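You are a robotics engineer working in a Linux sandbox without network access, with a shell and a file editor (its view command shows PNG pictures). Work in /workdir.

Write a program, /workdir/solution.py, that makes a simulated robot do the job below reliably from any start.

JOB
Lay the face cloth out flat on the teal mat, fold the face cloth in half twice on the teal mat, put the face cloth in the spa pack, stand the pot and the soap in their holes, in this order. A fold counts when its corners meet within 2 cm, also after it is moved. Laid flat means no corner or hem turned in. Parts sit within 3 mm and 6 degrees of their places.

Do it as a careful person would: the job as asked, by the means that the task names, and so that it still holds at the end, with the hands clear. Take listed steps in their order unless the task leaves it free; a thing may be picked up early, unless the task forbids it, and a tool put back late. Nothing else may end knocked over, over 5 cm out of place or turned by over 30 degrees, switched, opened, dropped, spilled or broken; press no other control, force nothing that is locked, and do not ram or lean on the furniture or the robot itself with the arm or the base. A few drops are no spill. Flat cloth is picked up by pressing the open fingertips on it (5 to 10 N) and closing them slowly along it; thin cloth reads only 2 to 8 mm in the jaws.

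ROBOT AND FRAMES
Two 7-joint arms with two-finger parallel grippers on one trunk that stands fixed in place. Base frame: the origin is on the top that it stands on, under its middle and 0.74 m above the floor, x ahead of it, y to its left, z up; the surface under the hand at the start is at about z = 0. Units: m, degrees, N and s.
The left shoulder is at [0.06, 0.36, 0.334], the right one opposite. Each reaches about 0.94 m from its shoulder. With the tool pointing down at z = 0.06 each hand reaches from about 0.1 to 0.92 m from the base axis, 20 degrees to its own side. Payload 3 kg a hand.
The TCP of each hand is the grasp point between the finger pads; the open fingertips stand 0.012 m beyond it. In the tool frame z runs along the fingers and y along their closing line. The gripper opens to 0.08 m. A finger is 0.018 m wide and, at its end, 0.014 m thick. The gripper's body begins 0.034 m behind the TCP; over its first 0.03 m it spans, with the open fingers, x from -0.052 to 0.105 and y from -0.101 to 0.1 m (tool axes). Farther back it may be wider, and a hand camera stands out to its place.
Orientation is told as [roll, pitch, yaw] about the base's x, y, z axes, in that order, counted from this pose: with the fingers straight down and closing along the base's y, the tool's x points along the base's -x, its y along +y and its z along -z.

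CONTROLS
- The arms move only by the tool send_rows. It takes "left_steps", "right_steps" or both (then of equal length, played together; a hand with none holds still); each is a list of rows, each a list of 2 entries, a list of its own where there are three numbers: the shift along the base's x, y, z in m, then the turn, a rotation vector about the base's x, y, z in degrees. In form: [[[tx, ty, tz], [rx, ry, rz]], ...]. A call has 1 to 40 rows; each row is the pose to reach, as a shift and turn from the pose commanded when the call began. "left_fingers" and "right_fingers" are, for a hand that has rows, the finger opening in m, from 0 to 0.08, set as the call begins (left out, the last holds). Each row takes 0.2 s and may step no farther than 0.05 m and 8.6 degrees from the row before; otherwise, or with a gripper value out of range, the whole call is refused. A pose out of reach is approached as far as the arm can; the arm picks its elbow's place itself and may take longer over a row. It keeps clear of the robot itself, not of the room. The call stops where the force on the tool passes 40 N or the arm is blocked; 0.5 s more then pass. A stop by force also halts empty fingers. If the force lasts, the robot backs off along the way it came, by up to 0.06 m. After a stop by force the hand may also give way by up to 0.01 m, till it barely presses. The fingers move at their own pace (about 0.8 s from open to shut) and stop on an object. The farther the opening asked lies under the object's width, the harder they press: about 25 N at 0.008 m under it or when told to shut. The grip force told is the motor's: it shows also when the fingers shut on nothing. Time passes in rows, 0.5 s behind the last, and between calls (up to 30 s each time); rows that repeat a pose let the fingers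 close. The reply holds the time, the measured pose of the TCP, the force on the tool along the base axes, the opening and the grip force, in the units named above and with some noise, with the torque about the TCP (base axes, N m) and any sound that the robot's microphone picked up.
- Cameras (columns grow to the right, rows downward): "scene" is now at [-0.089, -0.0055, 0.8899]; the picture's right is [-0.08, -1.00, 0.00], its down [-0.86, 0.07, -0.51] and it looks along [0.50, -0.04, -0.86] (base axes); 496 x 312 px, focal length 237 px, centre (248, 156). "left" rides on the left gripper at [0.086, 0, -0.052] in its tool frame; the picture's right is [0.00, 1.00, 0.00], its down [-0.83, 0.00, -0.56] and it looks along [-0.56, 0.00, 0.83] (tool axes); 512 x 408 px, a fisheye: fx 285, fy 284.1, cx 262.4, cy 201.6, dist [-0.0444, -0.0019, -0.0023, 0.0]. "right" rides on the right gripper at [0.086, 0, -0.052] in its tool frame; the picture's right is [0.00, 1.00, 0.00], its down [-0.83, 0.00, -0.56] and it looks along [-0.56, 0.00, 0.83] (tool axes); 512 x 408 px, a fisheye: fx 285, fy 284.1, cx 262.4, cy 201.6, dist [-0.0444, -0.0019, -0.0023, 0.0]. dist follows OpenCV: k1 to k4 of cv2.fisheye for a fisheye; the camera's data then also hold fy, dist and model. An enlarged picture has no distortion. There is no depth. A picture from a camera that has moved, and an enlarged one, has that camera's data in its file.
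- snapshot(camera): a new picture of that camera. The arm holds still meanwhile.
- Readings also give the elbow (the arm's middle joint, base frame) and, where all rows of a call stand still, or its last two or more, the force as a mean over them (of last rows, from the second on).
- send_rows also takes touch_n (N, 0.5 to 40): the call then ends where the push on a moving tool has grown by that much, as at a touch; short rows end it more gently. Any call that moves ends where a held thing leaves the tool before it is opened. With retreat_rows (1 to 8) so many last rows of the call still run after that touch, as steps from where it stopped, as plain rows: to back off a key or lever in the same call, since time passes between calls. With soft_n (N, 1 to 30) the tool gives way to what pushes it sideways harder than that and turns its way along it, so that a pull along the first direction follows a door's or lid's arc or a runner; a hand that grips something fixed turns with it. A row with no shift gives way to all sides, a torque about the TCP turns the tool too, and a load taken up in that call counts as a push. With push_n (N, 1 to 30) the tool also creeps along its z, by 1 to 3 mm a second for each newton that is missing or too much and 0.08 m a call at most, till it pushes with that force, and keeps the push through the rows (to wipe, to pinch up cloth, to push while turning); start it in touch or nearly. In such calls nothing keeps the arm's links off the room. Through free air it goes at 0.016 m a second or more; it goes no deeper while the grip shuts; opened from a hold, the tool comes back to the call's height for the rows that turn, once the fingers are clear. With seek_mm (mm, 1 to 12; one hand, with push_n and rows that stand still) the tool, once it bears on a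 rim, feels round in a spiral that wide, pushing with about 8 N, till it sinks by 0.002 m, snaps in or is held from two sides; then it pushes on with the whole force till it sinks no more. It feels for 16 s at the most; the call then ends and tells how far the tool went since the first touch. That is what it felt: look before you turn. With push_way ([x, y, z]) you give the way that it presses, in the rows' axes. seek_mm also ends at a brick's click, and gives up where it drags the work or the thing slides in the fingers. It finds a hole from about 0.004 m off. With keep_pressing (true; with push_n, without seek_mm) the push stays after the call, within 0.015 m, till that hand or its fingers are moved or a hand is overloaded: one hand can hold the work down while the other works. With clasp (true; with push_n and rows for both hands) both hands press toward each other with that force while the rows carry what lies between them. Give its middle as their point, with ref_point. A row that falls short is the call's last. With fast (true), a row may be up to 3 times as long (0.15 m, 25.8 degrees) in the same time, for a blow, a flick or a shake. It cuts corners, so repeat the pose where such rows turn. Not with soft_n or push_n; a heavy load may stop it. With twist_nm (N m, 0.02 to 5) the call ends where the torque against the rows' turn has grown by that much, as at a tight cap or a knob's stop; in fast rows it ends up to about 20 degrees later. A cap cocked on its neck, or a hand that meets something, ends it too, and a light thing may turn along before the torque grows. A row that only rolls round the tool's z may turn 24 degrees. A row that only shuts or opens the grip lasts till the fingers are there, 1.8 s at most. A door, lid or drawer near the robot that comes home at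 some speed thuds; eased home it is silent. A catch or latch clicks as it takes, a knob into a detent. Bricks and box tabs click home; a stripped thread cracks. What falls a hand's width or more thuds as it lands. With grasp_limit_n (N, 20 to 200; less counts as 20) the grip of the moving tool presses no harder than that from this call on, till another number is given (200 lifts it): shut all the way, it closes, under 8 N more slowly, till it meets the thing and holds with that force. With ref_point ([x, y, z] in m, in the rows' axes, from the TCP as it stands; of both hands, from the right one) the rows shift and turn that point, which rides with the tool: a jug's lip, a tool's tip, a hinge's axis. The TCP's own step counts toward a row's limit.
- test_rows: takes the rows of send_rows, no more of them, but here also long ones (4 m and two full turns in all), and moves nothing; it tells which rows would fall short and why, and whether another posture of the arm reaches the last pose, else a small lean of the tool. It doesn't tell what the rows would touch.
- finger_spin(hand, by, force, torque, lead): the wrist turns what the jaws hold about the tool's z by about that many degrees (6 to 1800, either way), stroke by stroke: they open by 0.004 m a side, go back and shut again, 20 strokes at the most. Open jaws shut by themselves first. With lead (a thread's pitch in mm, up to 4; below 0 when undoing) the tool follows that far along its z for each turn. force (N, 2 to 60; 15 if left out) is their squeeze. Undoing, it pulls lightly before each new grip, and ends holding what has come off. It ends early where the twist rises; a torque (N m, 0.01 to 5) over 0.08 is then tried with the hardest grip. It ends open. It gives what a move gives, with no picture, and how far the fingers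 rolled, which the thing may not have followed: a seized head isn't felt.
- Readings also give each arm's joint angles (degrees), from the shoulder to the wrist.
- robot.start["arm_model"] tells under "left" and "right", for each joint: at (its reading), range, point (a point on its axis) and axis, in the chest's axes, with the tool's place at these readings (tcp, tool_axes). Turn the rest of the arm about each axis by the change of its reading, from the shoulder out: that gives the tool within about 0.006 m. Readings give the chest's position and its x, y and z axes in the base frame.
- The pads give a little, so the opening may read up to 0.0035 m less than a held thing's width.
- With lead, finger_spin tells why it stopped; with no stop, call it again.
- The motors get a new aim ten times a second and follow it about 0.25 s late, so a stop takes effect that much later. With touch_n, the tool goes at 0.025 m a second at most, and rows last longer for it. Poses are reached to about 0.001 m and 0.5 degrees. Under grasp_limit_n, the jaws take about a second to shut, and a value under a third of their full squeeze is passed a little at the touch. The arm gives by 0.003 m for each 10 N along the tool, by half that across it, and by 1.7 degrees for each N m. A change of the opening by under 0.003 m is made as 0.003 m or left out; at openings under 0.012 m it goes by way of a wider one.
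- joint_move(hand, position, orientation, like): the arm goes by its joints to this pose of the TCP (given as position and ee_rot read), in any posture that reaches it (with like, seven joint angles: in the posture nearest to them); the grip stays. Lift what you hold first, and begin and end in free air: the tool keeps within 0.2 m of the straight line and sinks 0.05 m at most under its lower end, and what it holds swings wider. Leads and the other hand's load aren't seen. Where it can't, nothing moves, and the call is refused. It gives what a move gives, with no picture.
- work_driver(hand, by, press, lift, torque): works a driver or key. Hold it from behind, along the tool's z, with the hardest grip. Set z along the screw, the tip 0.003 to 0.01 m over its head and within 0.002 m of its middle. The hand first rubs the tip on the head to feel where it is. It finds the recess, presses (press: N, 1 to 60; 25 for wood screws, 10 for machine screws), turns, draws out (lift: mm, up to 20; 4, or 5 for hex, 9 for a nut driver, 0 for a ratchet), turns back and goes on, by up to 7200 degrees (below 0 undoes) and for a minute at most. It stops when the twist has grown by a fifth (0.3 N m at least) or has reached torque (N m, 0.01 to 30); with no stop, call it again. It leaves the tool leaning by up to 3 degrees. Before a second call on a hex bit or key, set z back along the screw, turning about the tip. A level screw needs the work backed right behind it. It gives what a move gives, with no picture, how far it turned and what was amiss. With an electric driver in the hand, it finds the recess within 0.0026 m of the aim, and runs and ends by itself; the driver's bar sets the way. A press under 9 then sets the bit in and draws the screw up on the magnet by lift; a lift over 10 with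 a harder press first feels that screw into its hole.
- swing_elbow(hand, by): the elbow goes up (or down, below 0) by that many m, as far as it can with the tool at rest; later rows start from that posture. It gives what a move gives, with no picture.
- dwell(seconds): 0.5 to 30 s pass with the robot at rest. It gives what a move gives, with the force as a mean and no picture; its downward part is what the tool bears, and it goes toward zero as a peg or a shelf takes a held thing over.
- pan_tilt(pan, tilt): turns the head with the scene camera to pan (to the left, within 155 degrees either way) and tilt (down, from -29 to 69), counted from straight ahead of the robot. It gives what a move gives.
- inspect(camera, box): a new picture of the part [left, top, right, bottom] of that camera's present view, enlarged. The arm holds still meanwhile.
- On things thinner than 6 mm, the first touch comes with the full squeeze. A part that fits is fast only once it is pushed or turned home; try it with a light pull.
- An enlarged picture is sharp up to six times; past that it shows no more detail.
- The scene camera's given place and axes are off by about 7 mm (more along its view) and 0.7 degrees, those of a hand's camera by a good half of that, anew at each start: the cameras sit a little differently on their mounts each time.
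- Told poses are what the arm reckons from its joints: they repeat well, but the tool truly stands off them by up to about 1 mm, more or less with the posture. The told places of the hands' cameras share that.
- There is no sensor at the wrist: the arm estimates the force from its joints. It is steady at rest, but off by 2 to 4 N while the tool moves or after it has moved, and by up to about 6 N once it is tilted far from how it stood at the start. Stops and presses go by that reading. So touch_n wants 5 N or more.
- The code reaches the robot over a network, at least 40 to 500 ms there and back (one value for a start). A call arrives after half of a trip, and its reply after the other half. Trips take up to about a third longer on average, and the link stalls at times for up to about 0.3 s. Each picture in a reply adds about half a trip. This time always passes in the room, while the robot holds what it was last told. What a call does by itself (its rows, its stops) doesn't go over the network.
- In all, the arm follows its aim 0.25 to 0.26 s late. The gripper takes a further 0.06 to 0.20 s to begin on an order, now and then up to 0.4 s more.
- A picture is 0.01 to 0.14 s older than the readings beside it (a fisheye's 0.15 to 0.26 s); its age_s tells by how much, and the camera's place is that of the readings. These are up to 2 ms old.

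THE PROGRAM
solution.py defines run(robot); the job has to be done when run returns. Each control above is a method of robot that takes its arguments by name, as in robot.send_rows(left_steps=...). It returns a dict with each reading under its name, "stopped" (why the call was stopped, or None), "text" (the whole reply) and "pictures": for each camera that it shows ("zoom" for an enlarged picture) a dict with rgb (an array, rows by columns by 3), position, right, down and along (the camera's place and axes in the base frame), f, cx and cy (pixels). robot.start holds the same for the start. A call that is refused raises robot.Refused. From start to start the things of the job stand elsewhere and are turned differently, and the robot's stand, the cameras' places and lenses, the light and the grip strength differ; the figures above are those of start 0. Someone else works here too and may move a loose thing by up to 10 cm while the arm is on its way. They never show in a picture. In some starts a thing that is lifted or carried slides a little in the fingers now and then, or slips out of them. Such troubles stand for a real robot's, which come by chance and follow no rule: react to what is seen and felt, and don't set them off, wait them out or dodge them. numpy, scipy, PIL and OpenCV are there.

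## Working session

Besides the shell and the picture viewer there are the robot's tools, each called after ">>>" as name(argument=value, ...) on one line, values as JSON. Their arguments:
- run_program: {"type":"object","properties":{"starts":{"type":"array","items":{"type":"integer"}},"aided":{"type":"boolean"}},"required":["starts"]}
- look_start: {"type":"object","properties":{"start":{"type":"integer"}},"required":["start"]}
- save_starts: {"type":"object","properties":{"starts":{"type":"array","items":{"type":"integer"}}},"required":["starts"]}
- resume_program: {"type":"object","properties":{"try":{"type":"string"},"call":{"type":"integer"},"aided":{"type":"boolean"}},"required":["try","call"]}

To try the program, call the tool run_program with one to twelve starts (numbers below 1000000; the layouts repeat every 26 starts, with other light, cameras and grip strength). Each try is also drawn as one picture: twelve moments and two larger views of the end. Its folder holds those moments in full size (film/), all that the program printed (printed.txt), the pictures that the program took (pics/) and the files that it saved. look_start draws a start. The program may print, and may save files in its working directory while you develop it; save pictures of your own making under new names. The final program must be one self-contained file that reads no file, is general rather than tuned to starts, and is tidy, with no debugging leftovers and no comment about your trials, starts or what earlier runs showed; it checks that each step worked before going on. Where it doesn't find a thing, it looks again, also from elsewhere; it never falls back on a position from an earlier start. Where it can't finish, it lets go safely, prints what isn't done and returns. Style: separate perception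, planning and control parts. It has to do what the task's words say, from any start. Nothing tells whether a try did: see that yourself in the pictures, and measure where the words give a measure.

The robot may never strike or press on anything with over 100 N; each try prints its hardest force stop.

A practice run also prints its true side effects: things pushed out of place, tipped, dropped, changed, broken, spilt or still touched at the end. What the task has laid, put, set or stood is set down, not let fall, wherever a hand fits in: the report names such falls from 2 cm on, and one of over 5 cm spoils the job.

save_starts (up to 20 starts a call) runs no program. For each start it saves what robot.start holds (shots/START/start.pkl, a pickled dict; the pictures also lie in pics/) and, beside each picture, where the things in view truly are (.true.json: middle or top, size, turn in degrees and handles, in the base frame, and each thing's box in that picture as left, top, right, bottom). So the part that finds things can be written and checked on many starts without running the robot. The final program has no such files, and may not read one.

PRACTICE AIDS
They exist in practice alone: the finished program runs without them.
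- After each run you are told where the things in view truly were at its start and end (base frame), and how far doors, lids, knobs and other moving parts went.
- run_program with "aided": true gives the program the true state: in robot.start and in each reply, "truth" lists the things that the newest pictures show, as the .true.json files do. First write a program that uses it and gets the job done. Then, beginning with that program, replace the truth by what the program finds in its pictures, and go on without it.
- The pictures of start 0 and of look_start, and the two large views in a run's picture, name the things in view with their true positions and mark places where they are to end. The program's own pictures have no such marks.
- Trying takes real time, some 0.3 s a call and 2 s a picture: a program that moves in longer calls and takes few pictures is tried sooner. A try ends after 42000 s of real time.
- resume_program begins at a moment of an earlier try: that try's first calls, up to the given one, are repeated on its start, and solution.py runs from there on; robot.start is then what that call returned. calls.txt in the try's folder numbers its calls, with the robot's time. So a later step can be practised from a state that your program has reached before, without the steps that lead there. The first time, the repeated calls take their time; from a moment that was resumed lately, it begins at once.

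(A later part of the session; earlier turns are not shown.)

```bash
cd /workdir && ls && ls src tools runs | head -150 && wc -l src/* solution.py && cat src/probe_base.py src/first.py src/common.py src/p9.py
```

```text
__pycache__
pics
runs
shots
solution.py
src
start0
tools
view
runs:
002_start1
003_start0
004_start0
005_start1
006_start1
007_start5
007_start8
008_start11
008_start12
008_start2
008_start5
008_start7
008_start8
009_start7
010_start7
011_start0
011_start11
011_start12
011_start2
011_start5
011_start6
011_start8
011_start9
012_start0
012_start11
012_start12
012_start2
012_start3
012_start4
012_start5
012_start6
012_start7
012_start8
012_start9
013_start11
013_start12
013_start2
013_start28
013_start31
013_start37
013_start38
013_start5
013_start54
013_start57
013_start80
013_start83
015_start11
015_start12
015_start2
015_start28
015_start31
015_start37
015_start38
015_start5
015_start54
015_start57
015_start80
015_start83
016_start106
016_start109
016_start11
016_start12
016_start2
016_start28
016_start31
016_start37
016_start38
016_start5
016_start57
016_start80

src:
common.py
first.py
p1.py
p2.py
p3.py
p4.py
p5.py
p6.py
p7.py
p8.py
p9.py
probe_base.py

tools:
dry.py
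geo.py
last.sh
mont.py
plans.py
res.sh
   57 src/common.py
   79 src/first.py
   19 src/p1.py
   29 src/p2.py
   18 src/p3.py
   31 src/p4.py
   95 src/p5.py
   64 src/p6.py
   46 src/p7.py
   53 src/p8.py
   47 src/p9.py
  103 src/probe_base.py
  286 solution.py
  927 total
import json, pickle
import numpy as np
from scipy.spatial.transform import Rotation as Rot
DOWN = np.diag([-1.0, 1.0, -1.0])
def rot(yaw=0, pitch=0, roll=0):
    return Rot.from_euler('xyz',[roll,pitch,yaw],degrees=True)
class R:
    def __init__(s, robot):
        s.r=robot; s.last=robot.start; s.cmd={}
        for h in ('left','right'): s.sync(h)
    def sync(s,h):
        s.cmd[h]=(np.array(s.last[h+'_position']), Rot.from_euler('xyz',s.last[h+'_ee_rot'],degrees=True))
    def pos(s,h): return np.array(s.last[h+'_position'])
    def path(s, paths, fingers=None, **kw):
        args={}
        for h,P in paths.items():
            p0,r0=s.cmd[h]
            args[h+'_steps']=[[[float(v) for v in (np.array(p)-p0)],[float(v) for v in (r*r0.inv()).as_rotvec(degrees=True)]] for p,r in P]
        for h,w in (fingers or {}).items(): args[h+'_fingers']=w
        s.last=s.r.send_rows(**args,**kw)
        for h,P in paths.items():
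            if s.last['stopped'] or 'push_n' in kw or np.linalg.norm(s.pos(h)-P[-1][0])>0.005: s.sync(h)
            else: s.cmd[h]=(np.array(P[-1][0],float),P[-1][1])
        for l in s.last['text'].split('\n'):
            if not l.startswith(('t:','left_','right_','left j','right j','chest','head','truth','stops so far')) and 'changed by as much' not in l: print('   TXT',l[:160])
        return s.last
    def move(s, goals, step=0.04, fingers=None, hold=0, **kw):
        n=1
        G={}
        for h,(p,r) in goals.items():
            p0,r0=s.cmd[h]
            p=p0 if p is None else np.array(p,float); r=r0 if r is None else r
            G[h]=(p,r)
            n=max(n,int(np.ceil(np.linalg.norm(p-p0)/step)),int(np.ceil(np.degrees((r*r0.inv()).magnitude())/8)))
        paths={}
        for h,(p,r) in G.items():
            p0,r0=s.cmd[h]; rv=(r*r0.inv()).as_rotvec()
            paths[h]=[(p0+(p-p0)*k/n,Rot.from_rotvec(rv*k/n)*r0) for k in range(1,n+1)]+[(p,r)]*hold
        N=n+hold
        for a in range(0,N,40):
            out=s.path({h:P[a:a+40] for h,P in paths.items()},fingers if a==0 else None,**kw)
            if out['stopped']: break
        return out
    def show(s,tag=''):
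        L=s.last
        print(tag,'t',L['t'],*[f"|{h[0]} {L[h+'_position']} F{L[h+'_contact_force']} w{L[h+'_width']} g{L[h+'_grip_force']}" for h in ('left','right')])
def thing(rep,name,key='centre'):
    T=rep['truth']
    if isinstance(T,dict): T=T['things']
    for t in T:
        if t['name']==name and key in t: return t

def cl(r,tag=''):
    o=r.r.snapshot(camera='scene'); t=thing(o,'face cloth')
    print(tag,'cloth',t and (t['own_corners'],t['lies_open'],t['top_z']))
    return t

import sys
class Tee:
    def __init__(s): s.f=open('log.txt','w')
    def write(s,x): s.f.write(x); s.f.flush()
    def flush(s): pass
def quiet(): sys.stdout=Tee()

def unit(a): return np.array([np.cos(np.radians(a)),np.sin(np.radians(a))])
def ang(v): return np.degrees(np.arctan2(v[1],v[0]))
def yaw_of(r,h):
    y=r.cmd[h][1].as_euler('xyz',degrees=True)[2]
    c=-80 if h=='left' else 80
    return (y-c+180)%360-180+c
def via(r,ways,step=0.045,fingers=None,**kw):
    def six(h):
        e=r.cmd[h][1].as_euler('xyz',degrees=True); return np.array([*r.cmd[h][0],yaw_of(r,h),e[1],e[0]])
    cur={h:six(h) for h in ways}
    rows={h:[] for h in ways}
    ways={h:[np.array((list(x)+[0,0])[:6],float) for x in W] for h,W in ways.items()}
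    for i in range(len(next(iter(ways.values())))):
        n=1
        for h in ways:
            d=ways[h][i]-cur[h]
            n=max(n,int(np.ceil(np.linalg.norm(d[:3])/step)),int(np.ceil(np.abs(d[3:]).sum()/8.4)))
        for h in ways:
            g=ways[h][i]
            for k in range(1,n+1):
                q=cur[h]+(g-cur[h])*k/n; rows[h].append((q[:3],rot(*q[3:])))
            cur[h]=g
    N=len(next(iter(rows.values())))
    for a in range(0,N,40):
        out=r.path({h:P[a:a+40] for h,P in rows.items()},fingers if a==0 else None,**kw)
        if out['stopped']: break
    return out
def pinch(r,hands):
    still={h:(None,None) for h in hands}
    r.move(still,hold=2,push_n=8); r.show('press')
    r.move(still,push_n=8,fingers={h:0 for h in hands}); r.show('shut')
def zoom(r,tag=''):
    p=r.r.start['pictures']['scene']
    def pr(X):
        d=np.array(X)-p['position']; z=d@p['along']; return np.array([p['cx']+p['f']*(d@p['right'])/z,p['cy']+p['f']*(d@p['down'])/z])
    c=pr([0.47,-0.03,0]); s=p['f']*0.3
    o=r.r.inspect(camera='scene',box=[int(c[0]-s*1.2),int(c[1]-s*0.75),int(c[0]+s*1.2),int(c[1]+s*0.75)]); t=thing(o,'face cloth')
    print(tag,'cloth',t and (t['own_corners'],t['lies_open'],t['top_z']))
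    return t
SH={'left':np.array([0.06,0.36]),'right':np.array([0.06,-0.36])}
def truth(r):
    t=thing(r.last,'face cloth')
    if t is None:
        t=thing(r.r.snapshot(camera='scene'),'face cloth')
    return np.array(t['own_corners']),t
def rep(r,tag):
    c,t=truth(r); print(tag,'t',r.last['t'],'cloth',t['own_corners'],t['lies_open'],t['top_z']); return c,t
def here(r,h,dz=0): return (*r.cmd[h][0][:2],r.cmd[h][0][2]+dz,yaw_of(r,h))
def look(r,yc,tag):
    via(r,{'left':[(*here(r,'left')[:2],0.1,yaw_of(r,'left')),(0.5,yc+0.14,0.29,-90)],'right':[(*here(r,'right')[:2],0.1,yaw_of(r,'right')),(0.5,yc-0.14,0.29,90)]})
    r.r.snapshot(camera='left'); r.last=dict(r.last,truth=r.r.snapshot(camera='right')['truth'])
    return rep(r,tag)
def pinch_edge(r,a,b,cen,w,side=0.016,over=0.012,z=0.017):
    a=a[:2];b=b[:2]
    if a[1]<b[1]-0.05 or (abs(a[1]-b[1])<=0.05 and a[0]>b[0]): a,b=b,a   # a: left hand
    e=(a-b)/np.linalg.norm(a-b); n=np.array([e[1],-e[0]])
    if n@(cen[:2]-a)<0: n=-n
    th=ang(e); th=th if th>-90 else th+360
    pl=a-e*side+n*(over+w/2); pr=b+e*side+n*(over+w/2)
    via(r,{'left':[(*pl,0.07,th-180),(*pl,0.035,th-180),(*pl,z,th-180)],'right':[(*pr,0.07,th),(*pr,0.035,th),(*pr,z,th)]},fingers={'left':w,'right':w}); r.show('down')
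    pinch(r,['left','right'])
    return pl,pr,th,n
def pair(c,sep,th,z):
    e=unit(th); return (*(np.array(c)+e*sep/2),z,th-180),(*(np.array(c)-e*sep/2),z,th)
def go(r,L,**kw): return via(r,{'left':[x[0] for x in L],'right':[x[1] for x in L]},**kw)
def lay(r,d,yc,sep,zrel,inn=0.03):
    xe=0.5+d*(0.15-inn-0.012-(zrel-0.05)*0.5)
    go(r,[pair((xe-d*0.31,yc),sep,90,0.33)])
    go(r,[pair((xe-d*0.30,yc),sep,90,0.29),pair((xe-d*0.05,yc),sep,90,zrel+0.013),pair((xe,yc),sep,90,zrel)],step=0.035); r.show('laid'); rep(r,'held')
    go(r,[pair((xe,yc),sep,90,zrel)],fingers={'left':0.05,'right':0.05})
def sides(c): return np.round([np.linalg.norm(c[i,:2]-c[(i+1)%4,:2]) for i in range(4)],3)
def down(r,W,z=0.014,zs=0.05,fingers=None):
    """W: {hand:(x,y,yaw[,pitch,roll])}"""
    via(r,{h:[(*w[:2],max(zs+0.03,0.08),*w[2:]),(*w[:2],zs,*w[2:])] for h,w in W.items()},fingers=fingers)
    via(r,{h:[(*w[:2],z,*w[2:])] for h,w in W.items()},touch_n=6,step=0.01); r.show('down')
def first(robot,r,st,zrel=0.075):
    tr=thing(robot.start,'face cloth tray') or {1:dict(centre=[0.292,-0.28],yaw=99),10:dict(centre=[0.337,-0.283],yaw=54)}[st%26]
    my=thing(robot.start,'teal mat','top')['top'][1]; yc=my+0.015
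    ty=tr['yaw']; tc=np.array(tr['centre'][:2])
    v=unit(ty); u=unit(ty-90)
    P=lambda a,b: tc+a*u+b*v
    top=max(P(a,b)[1] for a in(-.1,.1) for b in(-.09,.09))
    need=top-(yc-0.175)
    via(r,{'right':[(0.58,-0.48,0.28,20)],'left':[(0.45,0.1,0.25,-60)]})
    if need>0.005:
        yaw=ty-180; p=P(0,0.095+0.009+0.015); dv=np.array([0.3,-1.0]) if ty<90 else -v/v[1]
        q=p-0.015*v; g=q+dv*need
        via(r,{'left':[(*p,0.08,yaw),(*p,0.028,yaw)]},fingers={'left':0.08})
        via(r,{'left':[(*q,0.028,yaw),(*g,0.028,yaw),(*(g+0.015*v),0.028,yaw),(*(g+0.015*v),0.1,yaw)]},step=0.02); r.show('pushed')
        t2=thing(robot.snapshot(camera='left'),'face cloth tray'); print('tray',tr,'need',need,'->',t2)
        ty=t2['yaw']; tc=np.array(t2['centre'][:2]); v=unit(ty); u=unit(ty-90)
    p=P(-0.082,0.047); yaw=ty-90
    if yaw>30: yaw-=180
    yaw=ty-90
    via(r,{'left':[(*p,0.12,yaw),(*p,0.06,yaw),(*p,0.026,yaw)]},fingers={'left':0.036}); r.show()
    pinch(r,['left'])
    for w in (0.04,0.045):
        if r.last['left_width']>0.003: break
        p=P(-0.08,0.08-w/2-0.014); via(r,{'left':[here(r,'left',0.02),(*p,0.05,yaw)]},fingers={'left':w}); via(r,{'left':[(*p,0.02,yaw)]},touch_n=6,step=0.01); pinch(r,['left'])
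    pc=P(0.082,0.04); d=(pc-SH['right']); d/=np.linalg.norm(d); nl=np.array([-d[1],d[0]])
    pull=max(0.06,0.19-(p-SH['right'])@nl); q=p+nl*pull
    via(r,{'left':[(*p,0.07,yaw),(*q,0.10,yaw-20)]},step=0.03); r.show('pulled %.3f'%pull)
    c,t=rep(r,'pulled')
    C=c[2][:2]; cu,cv=(C-tc)@u,(C-tc)@v
    pc=P(min(cu-0.018,0.083),min(cv-0.022,0.045)); yr=ty+90
    via(r,{'right':[(*(pc+u*0.03),0.16,yr)]},fingers={'right':0.04}); robot.snapshot(camera='right')
    via(r,{'right':[(*pc,0.07,yr),(*pc,0.028,yr)]},step=0.03); r.show()
    pinch(r,['right'])
    via(r,{'right':[(*pc,0.10,yr)]},step=0.03); r.show(); rep(r,'two')
    if min(r.last['left_width'],r.last['right_width'])<0.001: raise RuntimeError('FAIL grasp')
    a,b=r.cmd['left'][0][:2],r.cmd['right'][0][:2]; sep=np.linalg.norm(a-b); th=ang(a-b)%360; m=(a+b)/2
    m2=m+np.array([0.03,0.04])
    go(r,[pair(m2,sep,th-15,0.22),pair(m2+[0.02,0.04],sep,max(90,th-35),0.34),pair((0.36,yc),sep,90,0.34)]); r.show('up')
    go(r,[pair((0.36,yc),0.29,90,0.34)],touch_n=6,step=0.005); r.show('stretch'); rep(r,'stretched')
    sep=np.linalg.norm(r.pos('left')-r.pos('right'))-0.004
    lay(r,1,yc,sep,zrel,0.04)
    c,t=look(r,yc,'lay1')
    return yc,c,t
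def flat(robot,r,st,zrel=0.075):
    yc,c,t=first(robot,r,st,zrel); print('RES first',zrel,t['lies_open'],t['top_z'],sides(c))
    for k in range(3):
        if sides(c).min()>0.288 and t['top_z']<0.014 and t['lies_open']>0.97: return yc,c,t
        i,j=[(0,1),(2,3)][k%2]
        a,b=sorted([c[i,:2],c[j,:2]],key=lambda p:-p[1]); e=(a-b)/np.linalg.norm(a-b); n=np.array([e[1],-e[0]])
        if n@(np.array(t['centre'][:2])-a)<0: n=-n
        th=ang(e); w=0.035; inn=0.003+w/2
        pl=a-e*0.016+n*inn; pr=b+e*0.016+n*inn
        down(r,{'left':(*pl,th-180),'right':(*pr,th)},z=0.016,fingers={'left':w,'right':w}); pinch(r,['left','right'])
        sep=np.linalg.norm(pl-pr); m=(pl+pr)/2; d=-1 if n[0]>0 else 1
        go(r,[pair(m,sep,th,0.06),pair(m+n*0.15,sep,th,0.25),pair((0.5-d*0.2,yc),sep,90,0.33)]); r.show('up')
        lay(r,d,yc,sep,0.05,inn)
        c,t=look(r,yc,'lay%d'%(k+2)); print('RES lay',t['lies_open'],t['top_z'],sides(c))
    if t['lies_open']<0.95: raise RuntimeError('not flat')
    return yc,c,t
def spread(c):
    c=c[:,:2]; return 'rel',np.round((c-c.mean(0))*1000).astype(int).tolist(),'max',round(max(np.linalg.norm(a-b) for a in c for b in c),3)
import cv2
def project(p,X):
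    d=np.asarray(X,float)-p['position']
    x,y,z=d@np.array(p['right']),d@np.array(p['down']),d@np.array(p['along'])
    r=np.hypot(x,y)+1e-12; t=np.arctan2(r,z); k=p['dist']
    td=t*(1+k[0]*t**2+k[1]*t**4+k[2]*t**6+k[3]*t**8)
    return np.stack([p['cx']+p['f']*td*x/r,p['cy']+p['fy']*td*y/r],-1)
def cloth_points(p,c,z,half=0.16):
    g=np.arange(-half,half,0.001); X=np.stack([c[0]+g[:,None]+0*g[None],c[1]+g[None]+0*g[:,None],np.full((len(g),len(g)),z)],-1)
    uv=project(p,X).astype(np.float32)-0.5
    im=cv2.remap(np.asarray(p['rgb'],np.uint8),uv[...,0],uv[...,1],cv2.INTER_LINEAR).astype(float)
    m=((im[...,0]-im[...,1])>0.14*im[...,0]+3).astype(np.uint8)
    m=cv2.morphologyEx(m,cv2.MORPH_OPEN,np.ones((5,5),np.uint8))
    n,lab,st,_=cv2.connectedComponentsWithStats(m)
    if n<2: return np.array([c+[a,b] for a in np.arange(-.08,.08,.01) for b in np.arange(-.08,.08,.01)])
    return X[lab==1+np.argmax(st[1:,4])][:,:2]
def rel(c,n):
    q=np.array([n[1],-n[0]]); d=c[:,:2]-c[:,:2].mean(0)
    return 'along %s across %s max %d'%(np.round(d@n*1000).astype(int).tolist(),np.round(d@q*1000).astype(int).tolist(),1000*max(np.linalg.norm(a-b) for a in d for b in d))
def fresh(r,cam='scene'):
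    t=thing(r.last,'face cloth')
    if t is None or 1: t=thing(r.r.snapshot(camera=cam),'face cloth') or thing(r.r.snapshot(camera='scene'),'face cloth')
    return np.array(t['own_corners']),t
def stepped(r,h,w,shift,push=8):
    r.move({h:(None,None)},hold=2,push_n=push); N=int(np.ceil((w-0.014)/0.009))
    for k in range(1,N+1):
        ww=w+(0.014-w)*k/N; p=r.cmd[h][0].copy(); p[:2]+=shift*(w-0.014)/2/N
        r.move({h:(p,None)},push_n=push,fingers={h:ww})
    r.move({h:(None,None)},push_n=push,fingers={h:0}); r.show('shut')
def fold1(robot,r,yc,c,w=0.04,zr=0.028,bias=0.0,xe=0.44,roll=0):
    a=(c[0,:2]+c[3,:2])/2; b=(c[1,:2]+c[2,:2])/2; e=(a-b)/np.linalg.norm(a-b); th=ang(e); n=np.array([e[1],-e[0]])
    pl=a-e*0.018+n*bias; pr=b+e*0.018+n*bias; sep=np.linalg.norm(pl-pr); m=(pl+pr)/2
    down(r,{'left':(*pl,th-180),'right':(*pr,th)},z=0.016,fingers={'left':w,'right':w}); pinch(r,['left','right'])
    go(r,[pair(m,sep,th,0.10),pair(m,sep,th,0.17),pair((xe+0.19,yc),sep,90,0.175)],step=0.03)
    zr+=roll*0.00085; lean=lambda p:((*p[0],0,roll),(*p[1],0,-roll))
    go(r,[pair((xe+0.16,yc),sep,90,0.15),lean(pair((xe+0.03,yc),sep,90,zr+0.015)),lean(pair((xe,yc),sep,90,zr))],step=0.025)
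    go(r,[lean(pair((xe,yc),sep,90,zr))],fingers={'left':0.05,'right':0.05})
    c,t=look(r,yc,'fold1'); print('RES fold1',t['lies_open'],t['top_z'],np.round((c[0]-c[3])*1000),np.round((c[1]-c[2])*1000))
    return c,t
STARTS=[2,28,80,106,5,31,57,83,12,38,11,63]
#     w, over, lat, zrel
F2=[(0.055,0.003,0.075,0.045),(0.055,0.012,0.075,0.055),(0.065,0.003,0.075,0.055),(0.055,0.003,0.05,0.045),(0.055,0.012,0.05,0.055),(0.065,0.003,0.05,0.045),
    (0.05,0.003,0.035,0.045),(0.06,0.010,0.035,0.055),(0.05,-0.004,0.06,0.04),(0.06,-0.004,0.06,0.045),(0.07,0.012,0.06,0.055),(0.048,0.008,0.06,0.045)]
def run(robot):
    quiet()
    import time,os; T0=time.time(); st=int(os.getcwd().split('start')[-1]); k=STARTS.index(st)
    r=R(robot); Y=np.array([0,1.0]); X=np.array([1.0,0])
    yc,c,t=flat(robot,r,st,0.065)
    print('RES f1 variant',k%4)
    c,t=fold1(robot,r,yc,c,xe=0.45,**[{},dict(roll=40),dict(bias=0.009),{}][k%4])
    if k%4==3:
        a=c[3,:2]+[-0.035,-0.03]; b=c[2,:2]+[-0.035,0.03]; z=[0.021,0.019,0.017][k//4]; d=np.array([-0.012,-0.003])
        via(r,{'left':[(*a,0.06,-90),(*a,0.03,-90),(*a,z,-90)],'right':[(*b,0.06,90),(*b,0.03,90),(*b,z,90)]},fingers={'left':0.02,'right':0.02}); r.show('touch')
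        via(r,{'left':[(*(a+d),z,-90),(*(a+d),z,-90),(*(a+d),0.04,-90)],'right':[(*(b+d),z,90),(*(b+d),z,90),(*(b+d),0.04,90)]},step=0.004)
        c0=c; c,t=look(r,yc,'drag'); print('RES drag',z,np.round((c-c0)[:,:2]*1000).tolist(),np.round((c[0]-c[3])*1000),np.round((c[1]-c[2])*1000))
    w,over,lat,zr=F2[k]; inn=over+w/2
    K=(c[0,:2]+c[3,:2])/2; R_=(c[1,:2]+c[2,:2])/2; n=(K-R_)/np.linalg.norm(K-R_); q=np.array([n[1],-n[0]])
    p=K-n*inn-q*lat; yaw=ang(n)-90
    via(r,{'right':[(0.5,-0.45,0.29,20)]})
    down(r,{'left':(*p,yaw)},z=0.016,fingers={'left':w}); pinch(r,['left']); robot.snapshot(camera='left')
    x=0.58-lat; yp=yc+0.01; H=0.30-inn
    via(r,{'left':[(*p,0.06,yaw),(*(p-n*0.12),0.22,yaw),(x,yp+0.13,H+0.03,0)]},step=0.035); t=zoom(r,'hang'); c=np.array(t['own_corners']); print('RES hang',F2[k],np.round((c-r.pos('left'))*1000).astype(int).tolist())
    via(r,{'left':[(x,yp+0.10,H-0.01,0),(x,yp-0.07,H-0.135,0),(x,yp-0.085,H-0.155,0)]},step=0.025); t=zoom(r,'half'); c=np.array(t['own_corners']); F=(c[1,:2]+c[2,:2])/2
    print('RES half',np.round((c[1]-c[2])*1000),'F',np.round((F-[0.58,yp+0.075])*1000))
    e=F-Y*(inn+0.008)-X*lat; s=r.cmd['left'][0]
    E=(*e,zr,0)
    via(r,{'left':[(*(s[:2]+(e-s[:2])*0.5),s[2]-0.015,0),(*(s[:2]+(e-s[:2])*0.85),zr+0.018,0),E]},step=0.02); t=zoom(r,'over'); robot.snapshot(camera='left')
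    via(r,{'left':[E]},fingers={'left':w})
    def above(tag,cen):
        via(r,{'left':[here(r,'left',0.06),(cen[0]+0.075,cen[1],0.25,0,25)]})
        o=robot.snapshot(camera='left'); t=thing(o,'face cloth'); c=np.array(t['own_corners'])
        print('RES',tag,t['lies_open'],t['top_z'],rel(c,Y)); return c,t,o
    c,t,o=above('fold2',(0.5,yp)); print('RES land',np.round(((c[0,:2]+c[3,:2])/2-e-Y*inn-X*lat)*1000),'bottom moved',np.round(((c[1,:2]+c[2,:2])/2-F)*1000))
    w,over,zr=[(0.07,0.015,0.05),(0.08,0.012,0.055),(0.07,0.008,0.06)][k%3]; inn=over+w/2
    cen=np.array(t['centre'][:2]); P=cloth_points(o['pictures']['left'],cen,0.015); tip=P[np.abs(P[:,0]-cen[0])<0.02][:,1].max()
    p=np.array([cen[0]+[0.0,0.02][k//3%2],tip-inn])
    down(r,{'left':(*p,0)},z=0.014,zs=0.06,fingers={'left':w}); pinch(r,['left']); robot.snapshot(camera='left')
    via(r,{'left':[(*p,0.06,0),(*(p-[0,0.06]),0.14,0),(*(p-[0,0.07]),0.22,0)]},step=0.03); zoom(r,'hang')
    B=thing(robot.start,'spa pack','top'); b=np.array(B['top'][:2]); yaw=B['yaw']%180-90; n=unit(yaw+90)
    b2=b+(p[0]-cen[0])*unit(yaw); e=b2+n*(0.08-inn-0.008)
    via(r,{'left':[(*(b2-n*0.08),0.22,yaw),(*(b2-n*0.08),0.145,yaw)]})
    E=(*e,zr,yaw)
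    via(r,{'left':[(*(b2-n*0.06),0.12,yaw),(*(e-n*0.015),zr+0.01,yaw),E]},step=0.025); robot.snapshot(camera='left')
    via(r,{'left':[E]},fingers={'left':w})
    c,t,o=above('pack %s'%((w,over,zr),),b); print('RES off',np.round((t['centre'][:2]-b)*1000))
    print('real',time.time()-T0)
```

>>> run_program(starts=[2,28,80,106,5,31,57,83,12,38,11,63], aided=true)

```text
start 2: the program ran to its end; ended at 141 s after 83 calls; force stops 0; side effects: spa tray was pushed out of place; picture: runs/017_start2/film.png
truly, at the start (base frame, m): face cloth middle [0.415, -0.277, 0.018], its own corners [[0.288, -0.312, 0.016], [0.457, -0.397, 0.007], [0.533, -0.265, 0.007], [0.367, -0.152, 0.011]], 40% lying open; teal mat top [0.5, -0.06, 0.0], turned 90.0 degrees; spa pack top [0.545, 0.489, 0.004], turned -81.0 degrees; spa pack middle [0.551, 0.451, 0.018], turned -81.0 degrees; night cream pot middle [0.418, 0.243, 0.016], turned 101.0 degrees; boxed soap middle [0.347, 0.32, 0.014], turned -52.0 degrees; face cloth tray middle [0.416, -0.276, 0.02], turned 64.0 degrees
truly, at the end (base frame, m): face cloth middle [0.541, 0.504, 0.025], its own corners [[0.569, 0.576, 0.023], [0.584, 0.553, 0.007], [0.62, 0.557, 0.008], [0.579, 0.581, 0.023]], 23% lying open; teal mat top [0.5, -0.06, 0.0], turned 90.0 degrees; spa pack top [0.545, 0.489, 0.004], turned -81.0 degrees; spa pack middle [0.551, 0.451, 0.018], turned -81.0 degrees; night cream pot middle [0.418, 0.243, 0.016], turned 101.0 degrees; boxed soap middle [0.347, 0.32, 0.014], turned -52.0 degrees; face cloth tray middle [0.408, -0.327, 0.02], turned 64.0 degrees

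start 28: the program ran to its end; ended at 130 s after 72 calls; force stops 0; side effects: spa tray was pushed out of place; picture: runs/017_start28/film.png
truly, at the start (base frame, m): face cloth middle [0.415, -0.277, 0.018], its own corners [[0.288, -0.312, 0.016], [0.457, -0.396, 0.007], [0.533, -0.265, 0.007], [0.367, -0.152, 0.011]], 40% lying open; teal mat top [0.5, -0.06, 0.0], turned 90.0 degrees; spa pack top [0.544, 0.489, 0.004], turned -81.0 degrees; spa pack middle [0.551, 0.452, 0.018], turned -81.0 degrees; night cream pot middle [0.418, 0.243, 0.016], turned 101.0 degrees; boxed soap middle [0.347, 0.32, 0.014], turned -52.0 degrees; face cloth tray middle [0.416, -0.276, 0.02], turned 64.0 degrees
truly, at the end (base frame, m): face cloth middle [0.541, 0.511, 0.023], its own corners [[0.561, 0.586, 0.014], [0.57, 0.595, 0.013], [0.609, 0.559, 0.007], [0.576, 0.594, 0.015]], 25% lying open; teal mat top [0.5, -0.06, 0.0], turned 90.0 degrees; spa pack top [0.544, 0.489, 0.004], turned -81.0 degrees; spa pack middle [0.551, 0.452, 0.018], turned -81.0 degrees; night cream pot middle [0.418, 0.243, 0.016], turned 101.0 degrees; boxed soap middle [0.347, 0.32, 0.014], turned -52.0 degrees; face cloth tray middle [0.408, -0.327, 0.02], turned 63.0 degrees

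start 80: the program ran to its end; ended at 138 s after 72 calls; force stops 0; side effects: spa tray was pushed out of place; picture: runs/017_start80/film.png
truly, at the start (base frame, m): face cloth middle [0.415, -0.277, 0.018], its own corners [[0.288, -0.312, 0.016], [0.457, -0.396, 0.007], [0.533, -0.265, 0.007], [0.367, -0.152, 0.011]], 40% lying open; teal mat top [0.5, -0.06, 0.0], turned 90.0 degrees; spa pack top [0.544, 0.489, 0.004], turned -81.0 degrees; spa pack middle [0.551, 0.452, 0.018], turned -81.0 degrees; night cream pot middle [0.418, 0.243, 0.016], turned 101.0 degrees; boxed soap middle [0.347, 0.32, 0.014], turned -52.0 degrees; face cloth tray middle [0.416, -0.276, 0.02], turned 64.0 degrees
truly, at the end (base frame, m): face cloth middle [0.543, 0.441, 0.019], its own corners [[0.611, 0.585, 0.012], [0.607, 0.294, 0.041], [0.642, 0.32, 0.04], [0.558, 0.59, 0.009]], 53% lying open; teal mat top [0.5, -0.06, 0.0], turned 90.0 degrees; spa pack top [0.544, 0.489, 0.004], turned -81.0 degrees; spa pack middle [0.551, 0.452, 0.018], turned -81.0 degrees; night cream pot middle [0.418, 0.243, 0.016], turned 101.0 degrees; boxed soap middle [0.347, 0.32, 0.014], turned -52.0 degrees; face cloth tray middle [0.409, -0.326, 0.02], turned 64.0 degrees

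start 106: the program ran to its end; ended at 132 s after 77 calls; force stops 0; side effects: spa tray was pushed out of place; picture: runs/017_start106/film.png
truly, at the start (base frame, m): face cloth middle [0.415, -0.277, 0.018], its own corners [[0.288, -0.312, 0.016], [0.457, -0.396, 0.007], [0.533, -0.265, 0.007], [0.367, -0.152, 0.011]], 40% lying open; teal mat top [0.5, -0.06, 0.0], turned 90.0 degrees; spa pack top [0.544, 0.489, 0.004], turned -81.0 degrees; spa pack middle [0.551, 0.452, 0.018], turned -81.0 degrees; night cream pot middle [0.418, 0.243, 0.016], turned 101.0 degrees; boxed soap middle [0.347, 0.32, 0.014], turned -52.0 degrees; face cloth tray middle [0.416, -0.276, 0.02], turned 64.0 degrees
truly, at the end (base frame, m): face cloth middle [0.545, 0.505, 0.019], its own corners [[0.583, 0.597, 0.009], [0.568, 0.595, 0.007], [0.624, 0.578, 0.008], [0.59, 0.594, 0.009]], 28% lying open; teal mat top [0.5, -0.06, 0.0], turned 90.0 degrees; spa pack top [0.544, 0.489, 0.004], turned -81.0 degrees; spa pack middle [0.551, 0.452, 0.018], turned -81.0 degrees; night cream pot middle [0.418, 0.243, 0.016], turned 101.0 degrees; boxed soap middle [0.347, 0.32, 0.014], turned -52.0 degrees; face cloth tray middle [0.408, -0.327, 0.02], turned 63.0 degrees

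start 5: the program ran to its end; ended at 118 s after 69 calls; force stops 0; side effects: none; picture: runs/017_start5/film.png
truly, at the start (base frame, m): face cloth middle [0.379, -0.3, 0.018], its own corners [[0.293, -0.4, 0.016], [0.481, -0.376, 0.007], [0.471, -0.225, 0.007], [0.27, -0.223, 0.011]], 39% lying open; teal mat top [0.5, -0.01, 0.0], turned 90.0 degrees; spa pack top [0.577, 0.413, 0.004], turned -99.0 degrees; spa pack middle [0.571, 0.375, 0.018], turned -99.0 degrees; night cream pot middle [0.387, 0.277, 0.016], turned 86.0 degrees; boxed soap middle [0.338, 0.359, 0.014], turned -166.0 degrees; face cloth tray middle [0.38, -0.299, 0.02], turned 97.0 degrees
truly, at the end (base frame, m): face cloth middle [0.578, 0.369, 0.02], its own corners [[0.653, 0.502, 0.008], [0.628, 0.228, 0.025], [0.655, 0.234, 0.039], [0.645, 0.402, 0.055]], 48% lying open; teal mat top [0.5, -0.01, 0.0], turned 90.0 degrees; spa pack top [0.577, 0.413, 0.004], turned -99.0 degrees; spa pack middle [0.571, 0.375, 0.018], turned -99.0 degrees; night cream pot middle [0.387, 0.277, 0.016], turned 86.0 degrees; boxed soap middle [0.338, 0.359, 0.014], turned -166.0 degrees; face cloth tray middle [0.38, -0.299, 0.02], turned 97.0 degrees

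start 31: the program ran to its end; ended at 146 s after 80 calls; force stops 0; side effects: none; picture: runs/017_start31/film.png
truly, at the start (base frame, m): face cloth middle [0.379, -0.3, 0.018], its own corners [[0.293, -0.4, 0.016], [0.481, -0.376, 0.007], [0.471, -0.225, 0.007], [0.27, -0.223, 0.011]], 39% lying open; teal mat top [0.5, -0.01, 0.0], turned 90.0 degrees; spa pack top [0.577, 0.412, 0.004], turned -99.0 degrees; spa pack middle [0.571, 0.375, 0.018], turned -99.0 degrees; night cream pot middle [0.387, 0.277, 0.016], turned 86.0 degrees; boxed soap middle [0.338, 0.359, 0.014], turned -166.0 degrees; face cloth tray middle [0.38, -0.299, 0.02], turned 97.0 degrees
truly, at the end (base frame, m): face cloth middle [0.577, 0.36, 0.019], its own corners [[0.658, 0.501, 0.007], [0.622, 0.215, 0.04], [0.652, 0.217, 0.044], [0.661, 0.501, 0.027]], 53% lying open; teal mat top [0.5, -0.01, 0.0], turned 90.0 degrees; spa pack top [0.577, 0.412, 0.004], turned -99.0 degrees; spa pack middle [0.571, 0.375, 0.018], turned -99.0 degrees; night cream pot middle [0.387, 0.277, 0.016], turned 86.0 degrees; boxed soap middle [0.338, 0.359, 0.014], turned -166.0 degrees; face cloth tray middle [0.38, -0.299, 0.02], turned 97.0 degrees

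start 57: the program ran to its end; ended at 127 s after 69 calls; force stops 0; side effects: none; picture: runs/017_start57/film.png
truly, at the start (base frame, m): face cloth middle [0.379, -0.3, 0.018], its own corners [[0.293, -0.4, 0.016], [0.481, -0.376, 0.007], [0.471, -0.225, 0.007], [0.27, -0.223, 0.011]], 39% lying open; teal mat top [0.5, -0.01, 0.0], turned 90.0 degrees; spa pack top [0.577, 0.413, 0.004], turned -99.0 degrees; spa pack middle [0.571, 0.375, 0.018], turned -99.0 degrees; night cream pot middle [0.387, 0.277, 0.016], turned 86.0 degrees; boxed soap middle [0.338, 0.359, 0.014], turned -166.0 degrees; face cloth tray middle [0.38, -0.299, 0.02], turned 97.0 degrees
truly, at the end (base frame, m): face cloth middle [0.56, 0.352, 0.02], its own corners [[0.67, 0.468, 0.008], [0.58, 0.197, 0.018], [0.618, 0.207, 0.039], [0.645, 0.5, 0.007]], 53% lying open; teal mat top [0.5, -0.01, 0.0], turned 90.0 degrees; spa pack top [0.577, 0.413, 0.004], turned -99.0 degrees; spa pack middle [0.571, 0.375, 0.018], turned -99.0 degrees; night cream pot middle [0.387, 0.277, 0.016], turned 86.0 degrees; boxed soap middle [0.338, 0.359, 0.014], turned -166.0 degrees; face cloth tray middle [0.38, -0.299, 0.02], turned 97.0 degrees

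start 83: the program ran to its end; ended at 131 s after 74 calls; force stops 0; side effects: none; picture: runs/017_start83/film.png
truly, at the start (base frame, m): face cloth middle [0.379, -0.3, 0.018], its own corners [[0.293, -0.4, 0.016], [0.481, -0.376, 0.007], [0.471, -0.225, 0.007], [0.27, -0.223, 0.011]], 39% lying open; teal mat top [0.5, -0.01, 0.0], turned 90.0 degrees; spa pack top [0.577, 0.412, 0.004], turned -99.0 degrees; spa pack middle [0.571, 0.375, 0.018], turned -99.0 degrees; night cream pot middle [0.387, 0.277, 0.016], turned 86.0 degrees; boxed soap middle [0.338, 0.359, 0.014], turned -166.0 degrees; face cloth tray middle [0.38, -0.299, 0.02], turned 97.0 degrees
truly, at the end (base frame, m): face cloth middle [0.555, 0.312, 0.021], its own corners [[0.643, 0.441, 0.007], [0.572, 0.18, 0.003], [0.617, 0.175, 0.003], [0.653, 0.45, 0.009]], 52% lying open; teal mat top [0.5, -0.01, 0.0], turned 90.0 degrees; spa pack top [0.577, 0.412, 0.004], turned -99.0 degrees; spa pack middle [0.571, 0.375, 0.018], turned -99.0 degrees; night cream pot middle [0.387, 0.277, 0.016], turned 86.0 degrees; boxed soap middle [0.338, 0.359, 0.014], turned -166.0 degrees; face cloth tray middle [0.38, -0.299, 0.02], turned 97.0 degrees

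start 12: the program ran to its end; ended at 135 s after 72 calls; force stops 0; side effects: none; picture: runs/017_start12/film.png
truly, at the start (base frame, m): face cloth middle [0.36, -0.246, 0.018], its own corners [[0.232, -0.279, 0.016], [0.4, -0.366, 0.007], [0.478, -0.236, 0.007], [0.314, -0.12, 0.011]], 40% lying open; teal mat top [0.5, -0.01, 0.0], turned 90.0 degrees; spa pack top [0.584, 0.301, 0.004], turned 94.0 degrees; spa pack middle [0.581, 0.339, 0.018], turned 94.0 degrees; night cream pot middle [0.381, 0.289, 0.016], turned 117.0 degrees; boxed soap middle [0.33, 0.363, 0.014], turned 68.0 degrees; face cloth tray middle [0.361, -0.245, 0.02], turned 63.0 degrees
truly, at the end (base frame, m): face cloth middle [0.583, 0.323, 0.021], its own corners [[0.628, 0.404, 0.012], [0.622, 0.404, 0.007], [0.642, 0.393, 0.007], [0.638, 0.399, 0.014]], 26% lying open; teal mat top [0.5, -0.01, 0.0], turned 90.0 degrees; spa pack top [0.584, 0.301, 0.004], turned 94.0 degrees; spa pack middle [0.581, 0.339, 0.018], turned 94.0 degrees; night cream pot middle [0.381, 0.289, 0.016], turned 117.0 degrees; boxed soap middle [0.33, 0.363, 0.014], turned 68.0 degrees; face cloth tray middle [0.355, -0.282, 0.02], turned 62.0 degrees

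start 38: the program ran to its end; ended at 127 s after 72 calls; force stops 0; side effects: none; picture: runs/017_start38/film.png
truly, at the start (base frame, m): face cloth middle [0.36, -0.246, 0.018], its own corners [[0.232, -0.279, 0.016], [0.4, -0.366, 0.007], [0.478, -0.236, 0.007], [0.314, -0.12, 0.011]], 40% lying open; teal mat top [0.5, -0.01, 0.0], turned 90.0 degrees; spa pack top [0.584, 0.301, 0.004], turned 94.0 degrees; spa pack middle [0.581, 0.339, 0.018], turned 94.0 degrees; night cream pot middle [0.381, 0.289, 0.016], turned 117.0 degrees; boxed soap middle [0.33, 0.363, 0.014], turned 68.0 degrees; face cloth tray middle [0.361, -0.245, 0.02], turned 63.0 degrees
truly, at the end (base frame, m): face cloth middle [0.585, 0.31, 0.023], its own corners [[0.639, 0.379, 0.021], [0.628, 0.361, 0.007], [0.653, 0.369, 0.008], [0.65, 0.379, 0.022]], 25% lying open; teal mat top [0.5, -0.01, 0.0], turned 90.0 degrees; spa pack top [0.584, 0.301, 0.004], turned 94.0 degrees; spa pack middle [0.581, 0.339, 0.018], turned 94.0 degrees; night cream pot middle [0.381, 0.289, 0.016], turned 117.0 degrees; boxed soap middle [0.33, 0.363, 0.014], turned 68.0 degrees; face cloth tray middle [0.354, -0.281, 0.02], turned 62.0 degrees

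start 11: the program ran to its end; ended at 135 s after 72 calls; force stops 0; side effects: none; picture: runs/017_start11/film.png
truly, at the start (base frame, m): face cloth middle [0.45, -0.257, 0.018], its own corners [[0.361, -0.354, 0.016], [0.55, -0.336, 0.007], [0.543, -0.184, 0.007], [0.343, -0.176, 0.011]], 40% lying open; teal mat top [0.5, -0.01, 0.0], turned 90.0 degrees; spa pack top [0.575, 0.421, 0.004], turned -86.0 degrees; spa pack middle [0.578, 0.383, 0.018], turned -86.0 degrees; night cream pot middle [0.41, 0.286, 0.016], turned 100.0 degrees; boxed soap middle [0.384, 0.374, 0.014], turned 131.0 degrees; face cloth tray middle [0.451, -0.255, 0.02], turned 96.0 degrees
truly, at the end (base frame, m): face cloth middle [0.58, 0.309, 0.028], its own corners [[0.479, 0.288, 0.039], [0.527, 0.229, 0.01], [0.603, 0.213, 0.009], [0.662, 0.475, 0.007]], 42% lying open; teal mat top [0.5, -0.01, 0.0], turned 90.0 degrees; spa pack top [0.575, 0.421, 0.004], turned -86.0 degrees; spa pack middle [0.578, 0.383, 0.018], turned -86.0 degrees; night cream pot middle [0.41, 0.286, 0.016], turned 100.0 degrees; boxed soap middle [0.384, 0.374, 0.014], turned 131.0 degrees; face cloth tray middle [0.453, -0.265, 0.02], turned 96.0 degrees

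start 63: the program ran to its end; ended at 148 s after 77 calls; force stops 0; side effects: none; picture: runs/017_start63/film.png
truly, at the start (base frame, m): face cloth middle [0.45, -0.257, 0.018], its own corners [[0.361, -0.354, 0.016], [0.55, -0.336, 0.007], [0.543, -0.184, 0.007], [0.343, -0.176, 0.011]], 40% lying open; teal mat top [0.5, -0.01, 0.0], turned 90.0 degrees; spa pack top [0.575, 0.421, 0.004], turned -86.0 degrees; spa pack middle [0.578, 0.383, 0.018], turned -86.0 degrees; night cream pot middle [0.41, 0.286, 0.016], turned 100.0 degrees; boxed soap middle [0.384, 0.374, 0.014], turned 131.0 degrees; face cloth tray middle [0.451, -0.255, 0.02], turned 96.0 degrees
truly, at the end (base frame, m): face cloth middle [0.572, 0.407, 0.023], its own corners [[0.616, 0.47, 0.029], [0.622, 0.498, 0.007], [0.567, 0.416, 0.007], [0.621, 0.479, 0.036]], 26% lying open; teal mat top [0.5, -0.01, 0.0], turned 90.0 degrees; spa pack top [0.575, 0.421, 0.004], turned -86.0 degrees; spa pack middle [0.578, 0.383, 0.018], turned -86.0 degrees; night cream pot middle [0.41, 0.286, 0.016], turned 100.0 degrees; boxed soap middle [0.384, 0.374, 0.014], turned 131.0 degrees; face cloth tray middle [0.452, -0.264, 0.02], turned 96.0 degrees
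```

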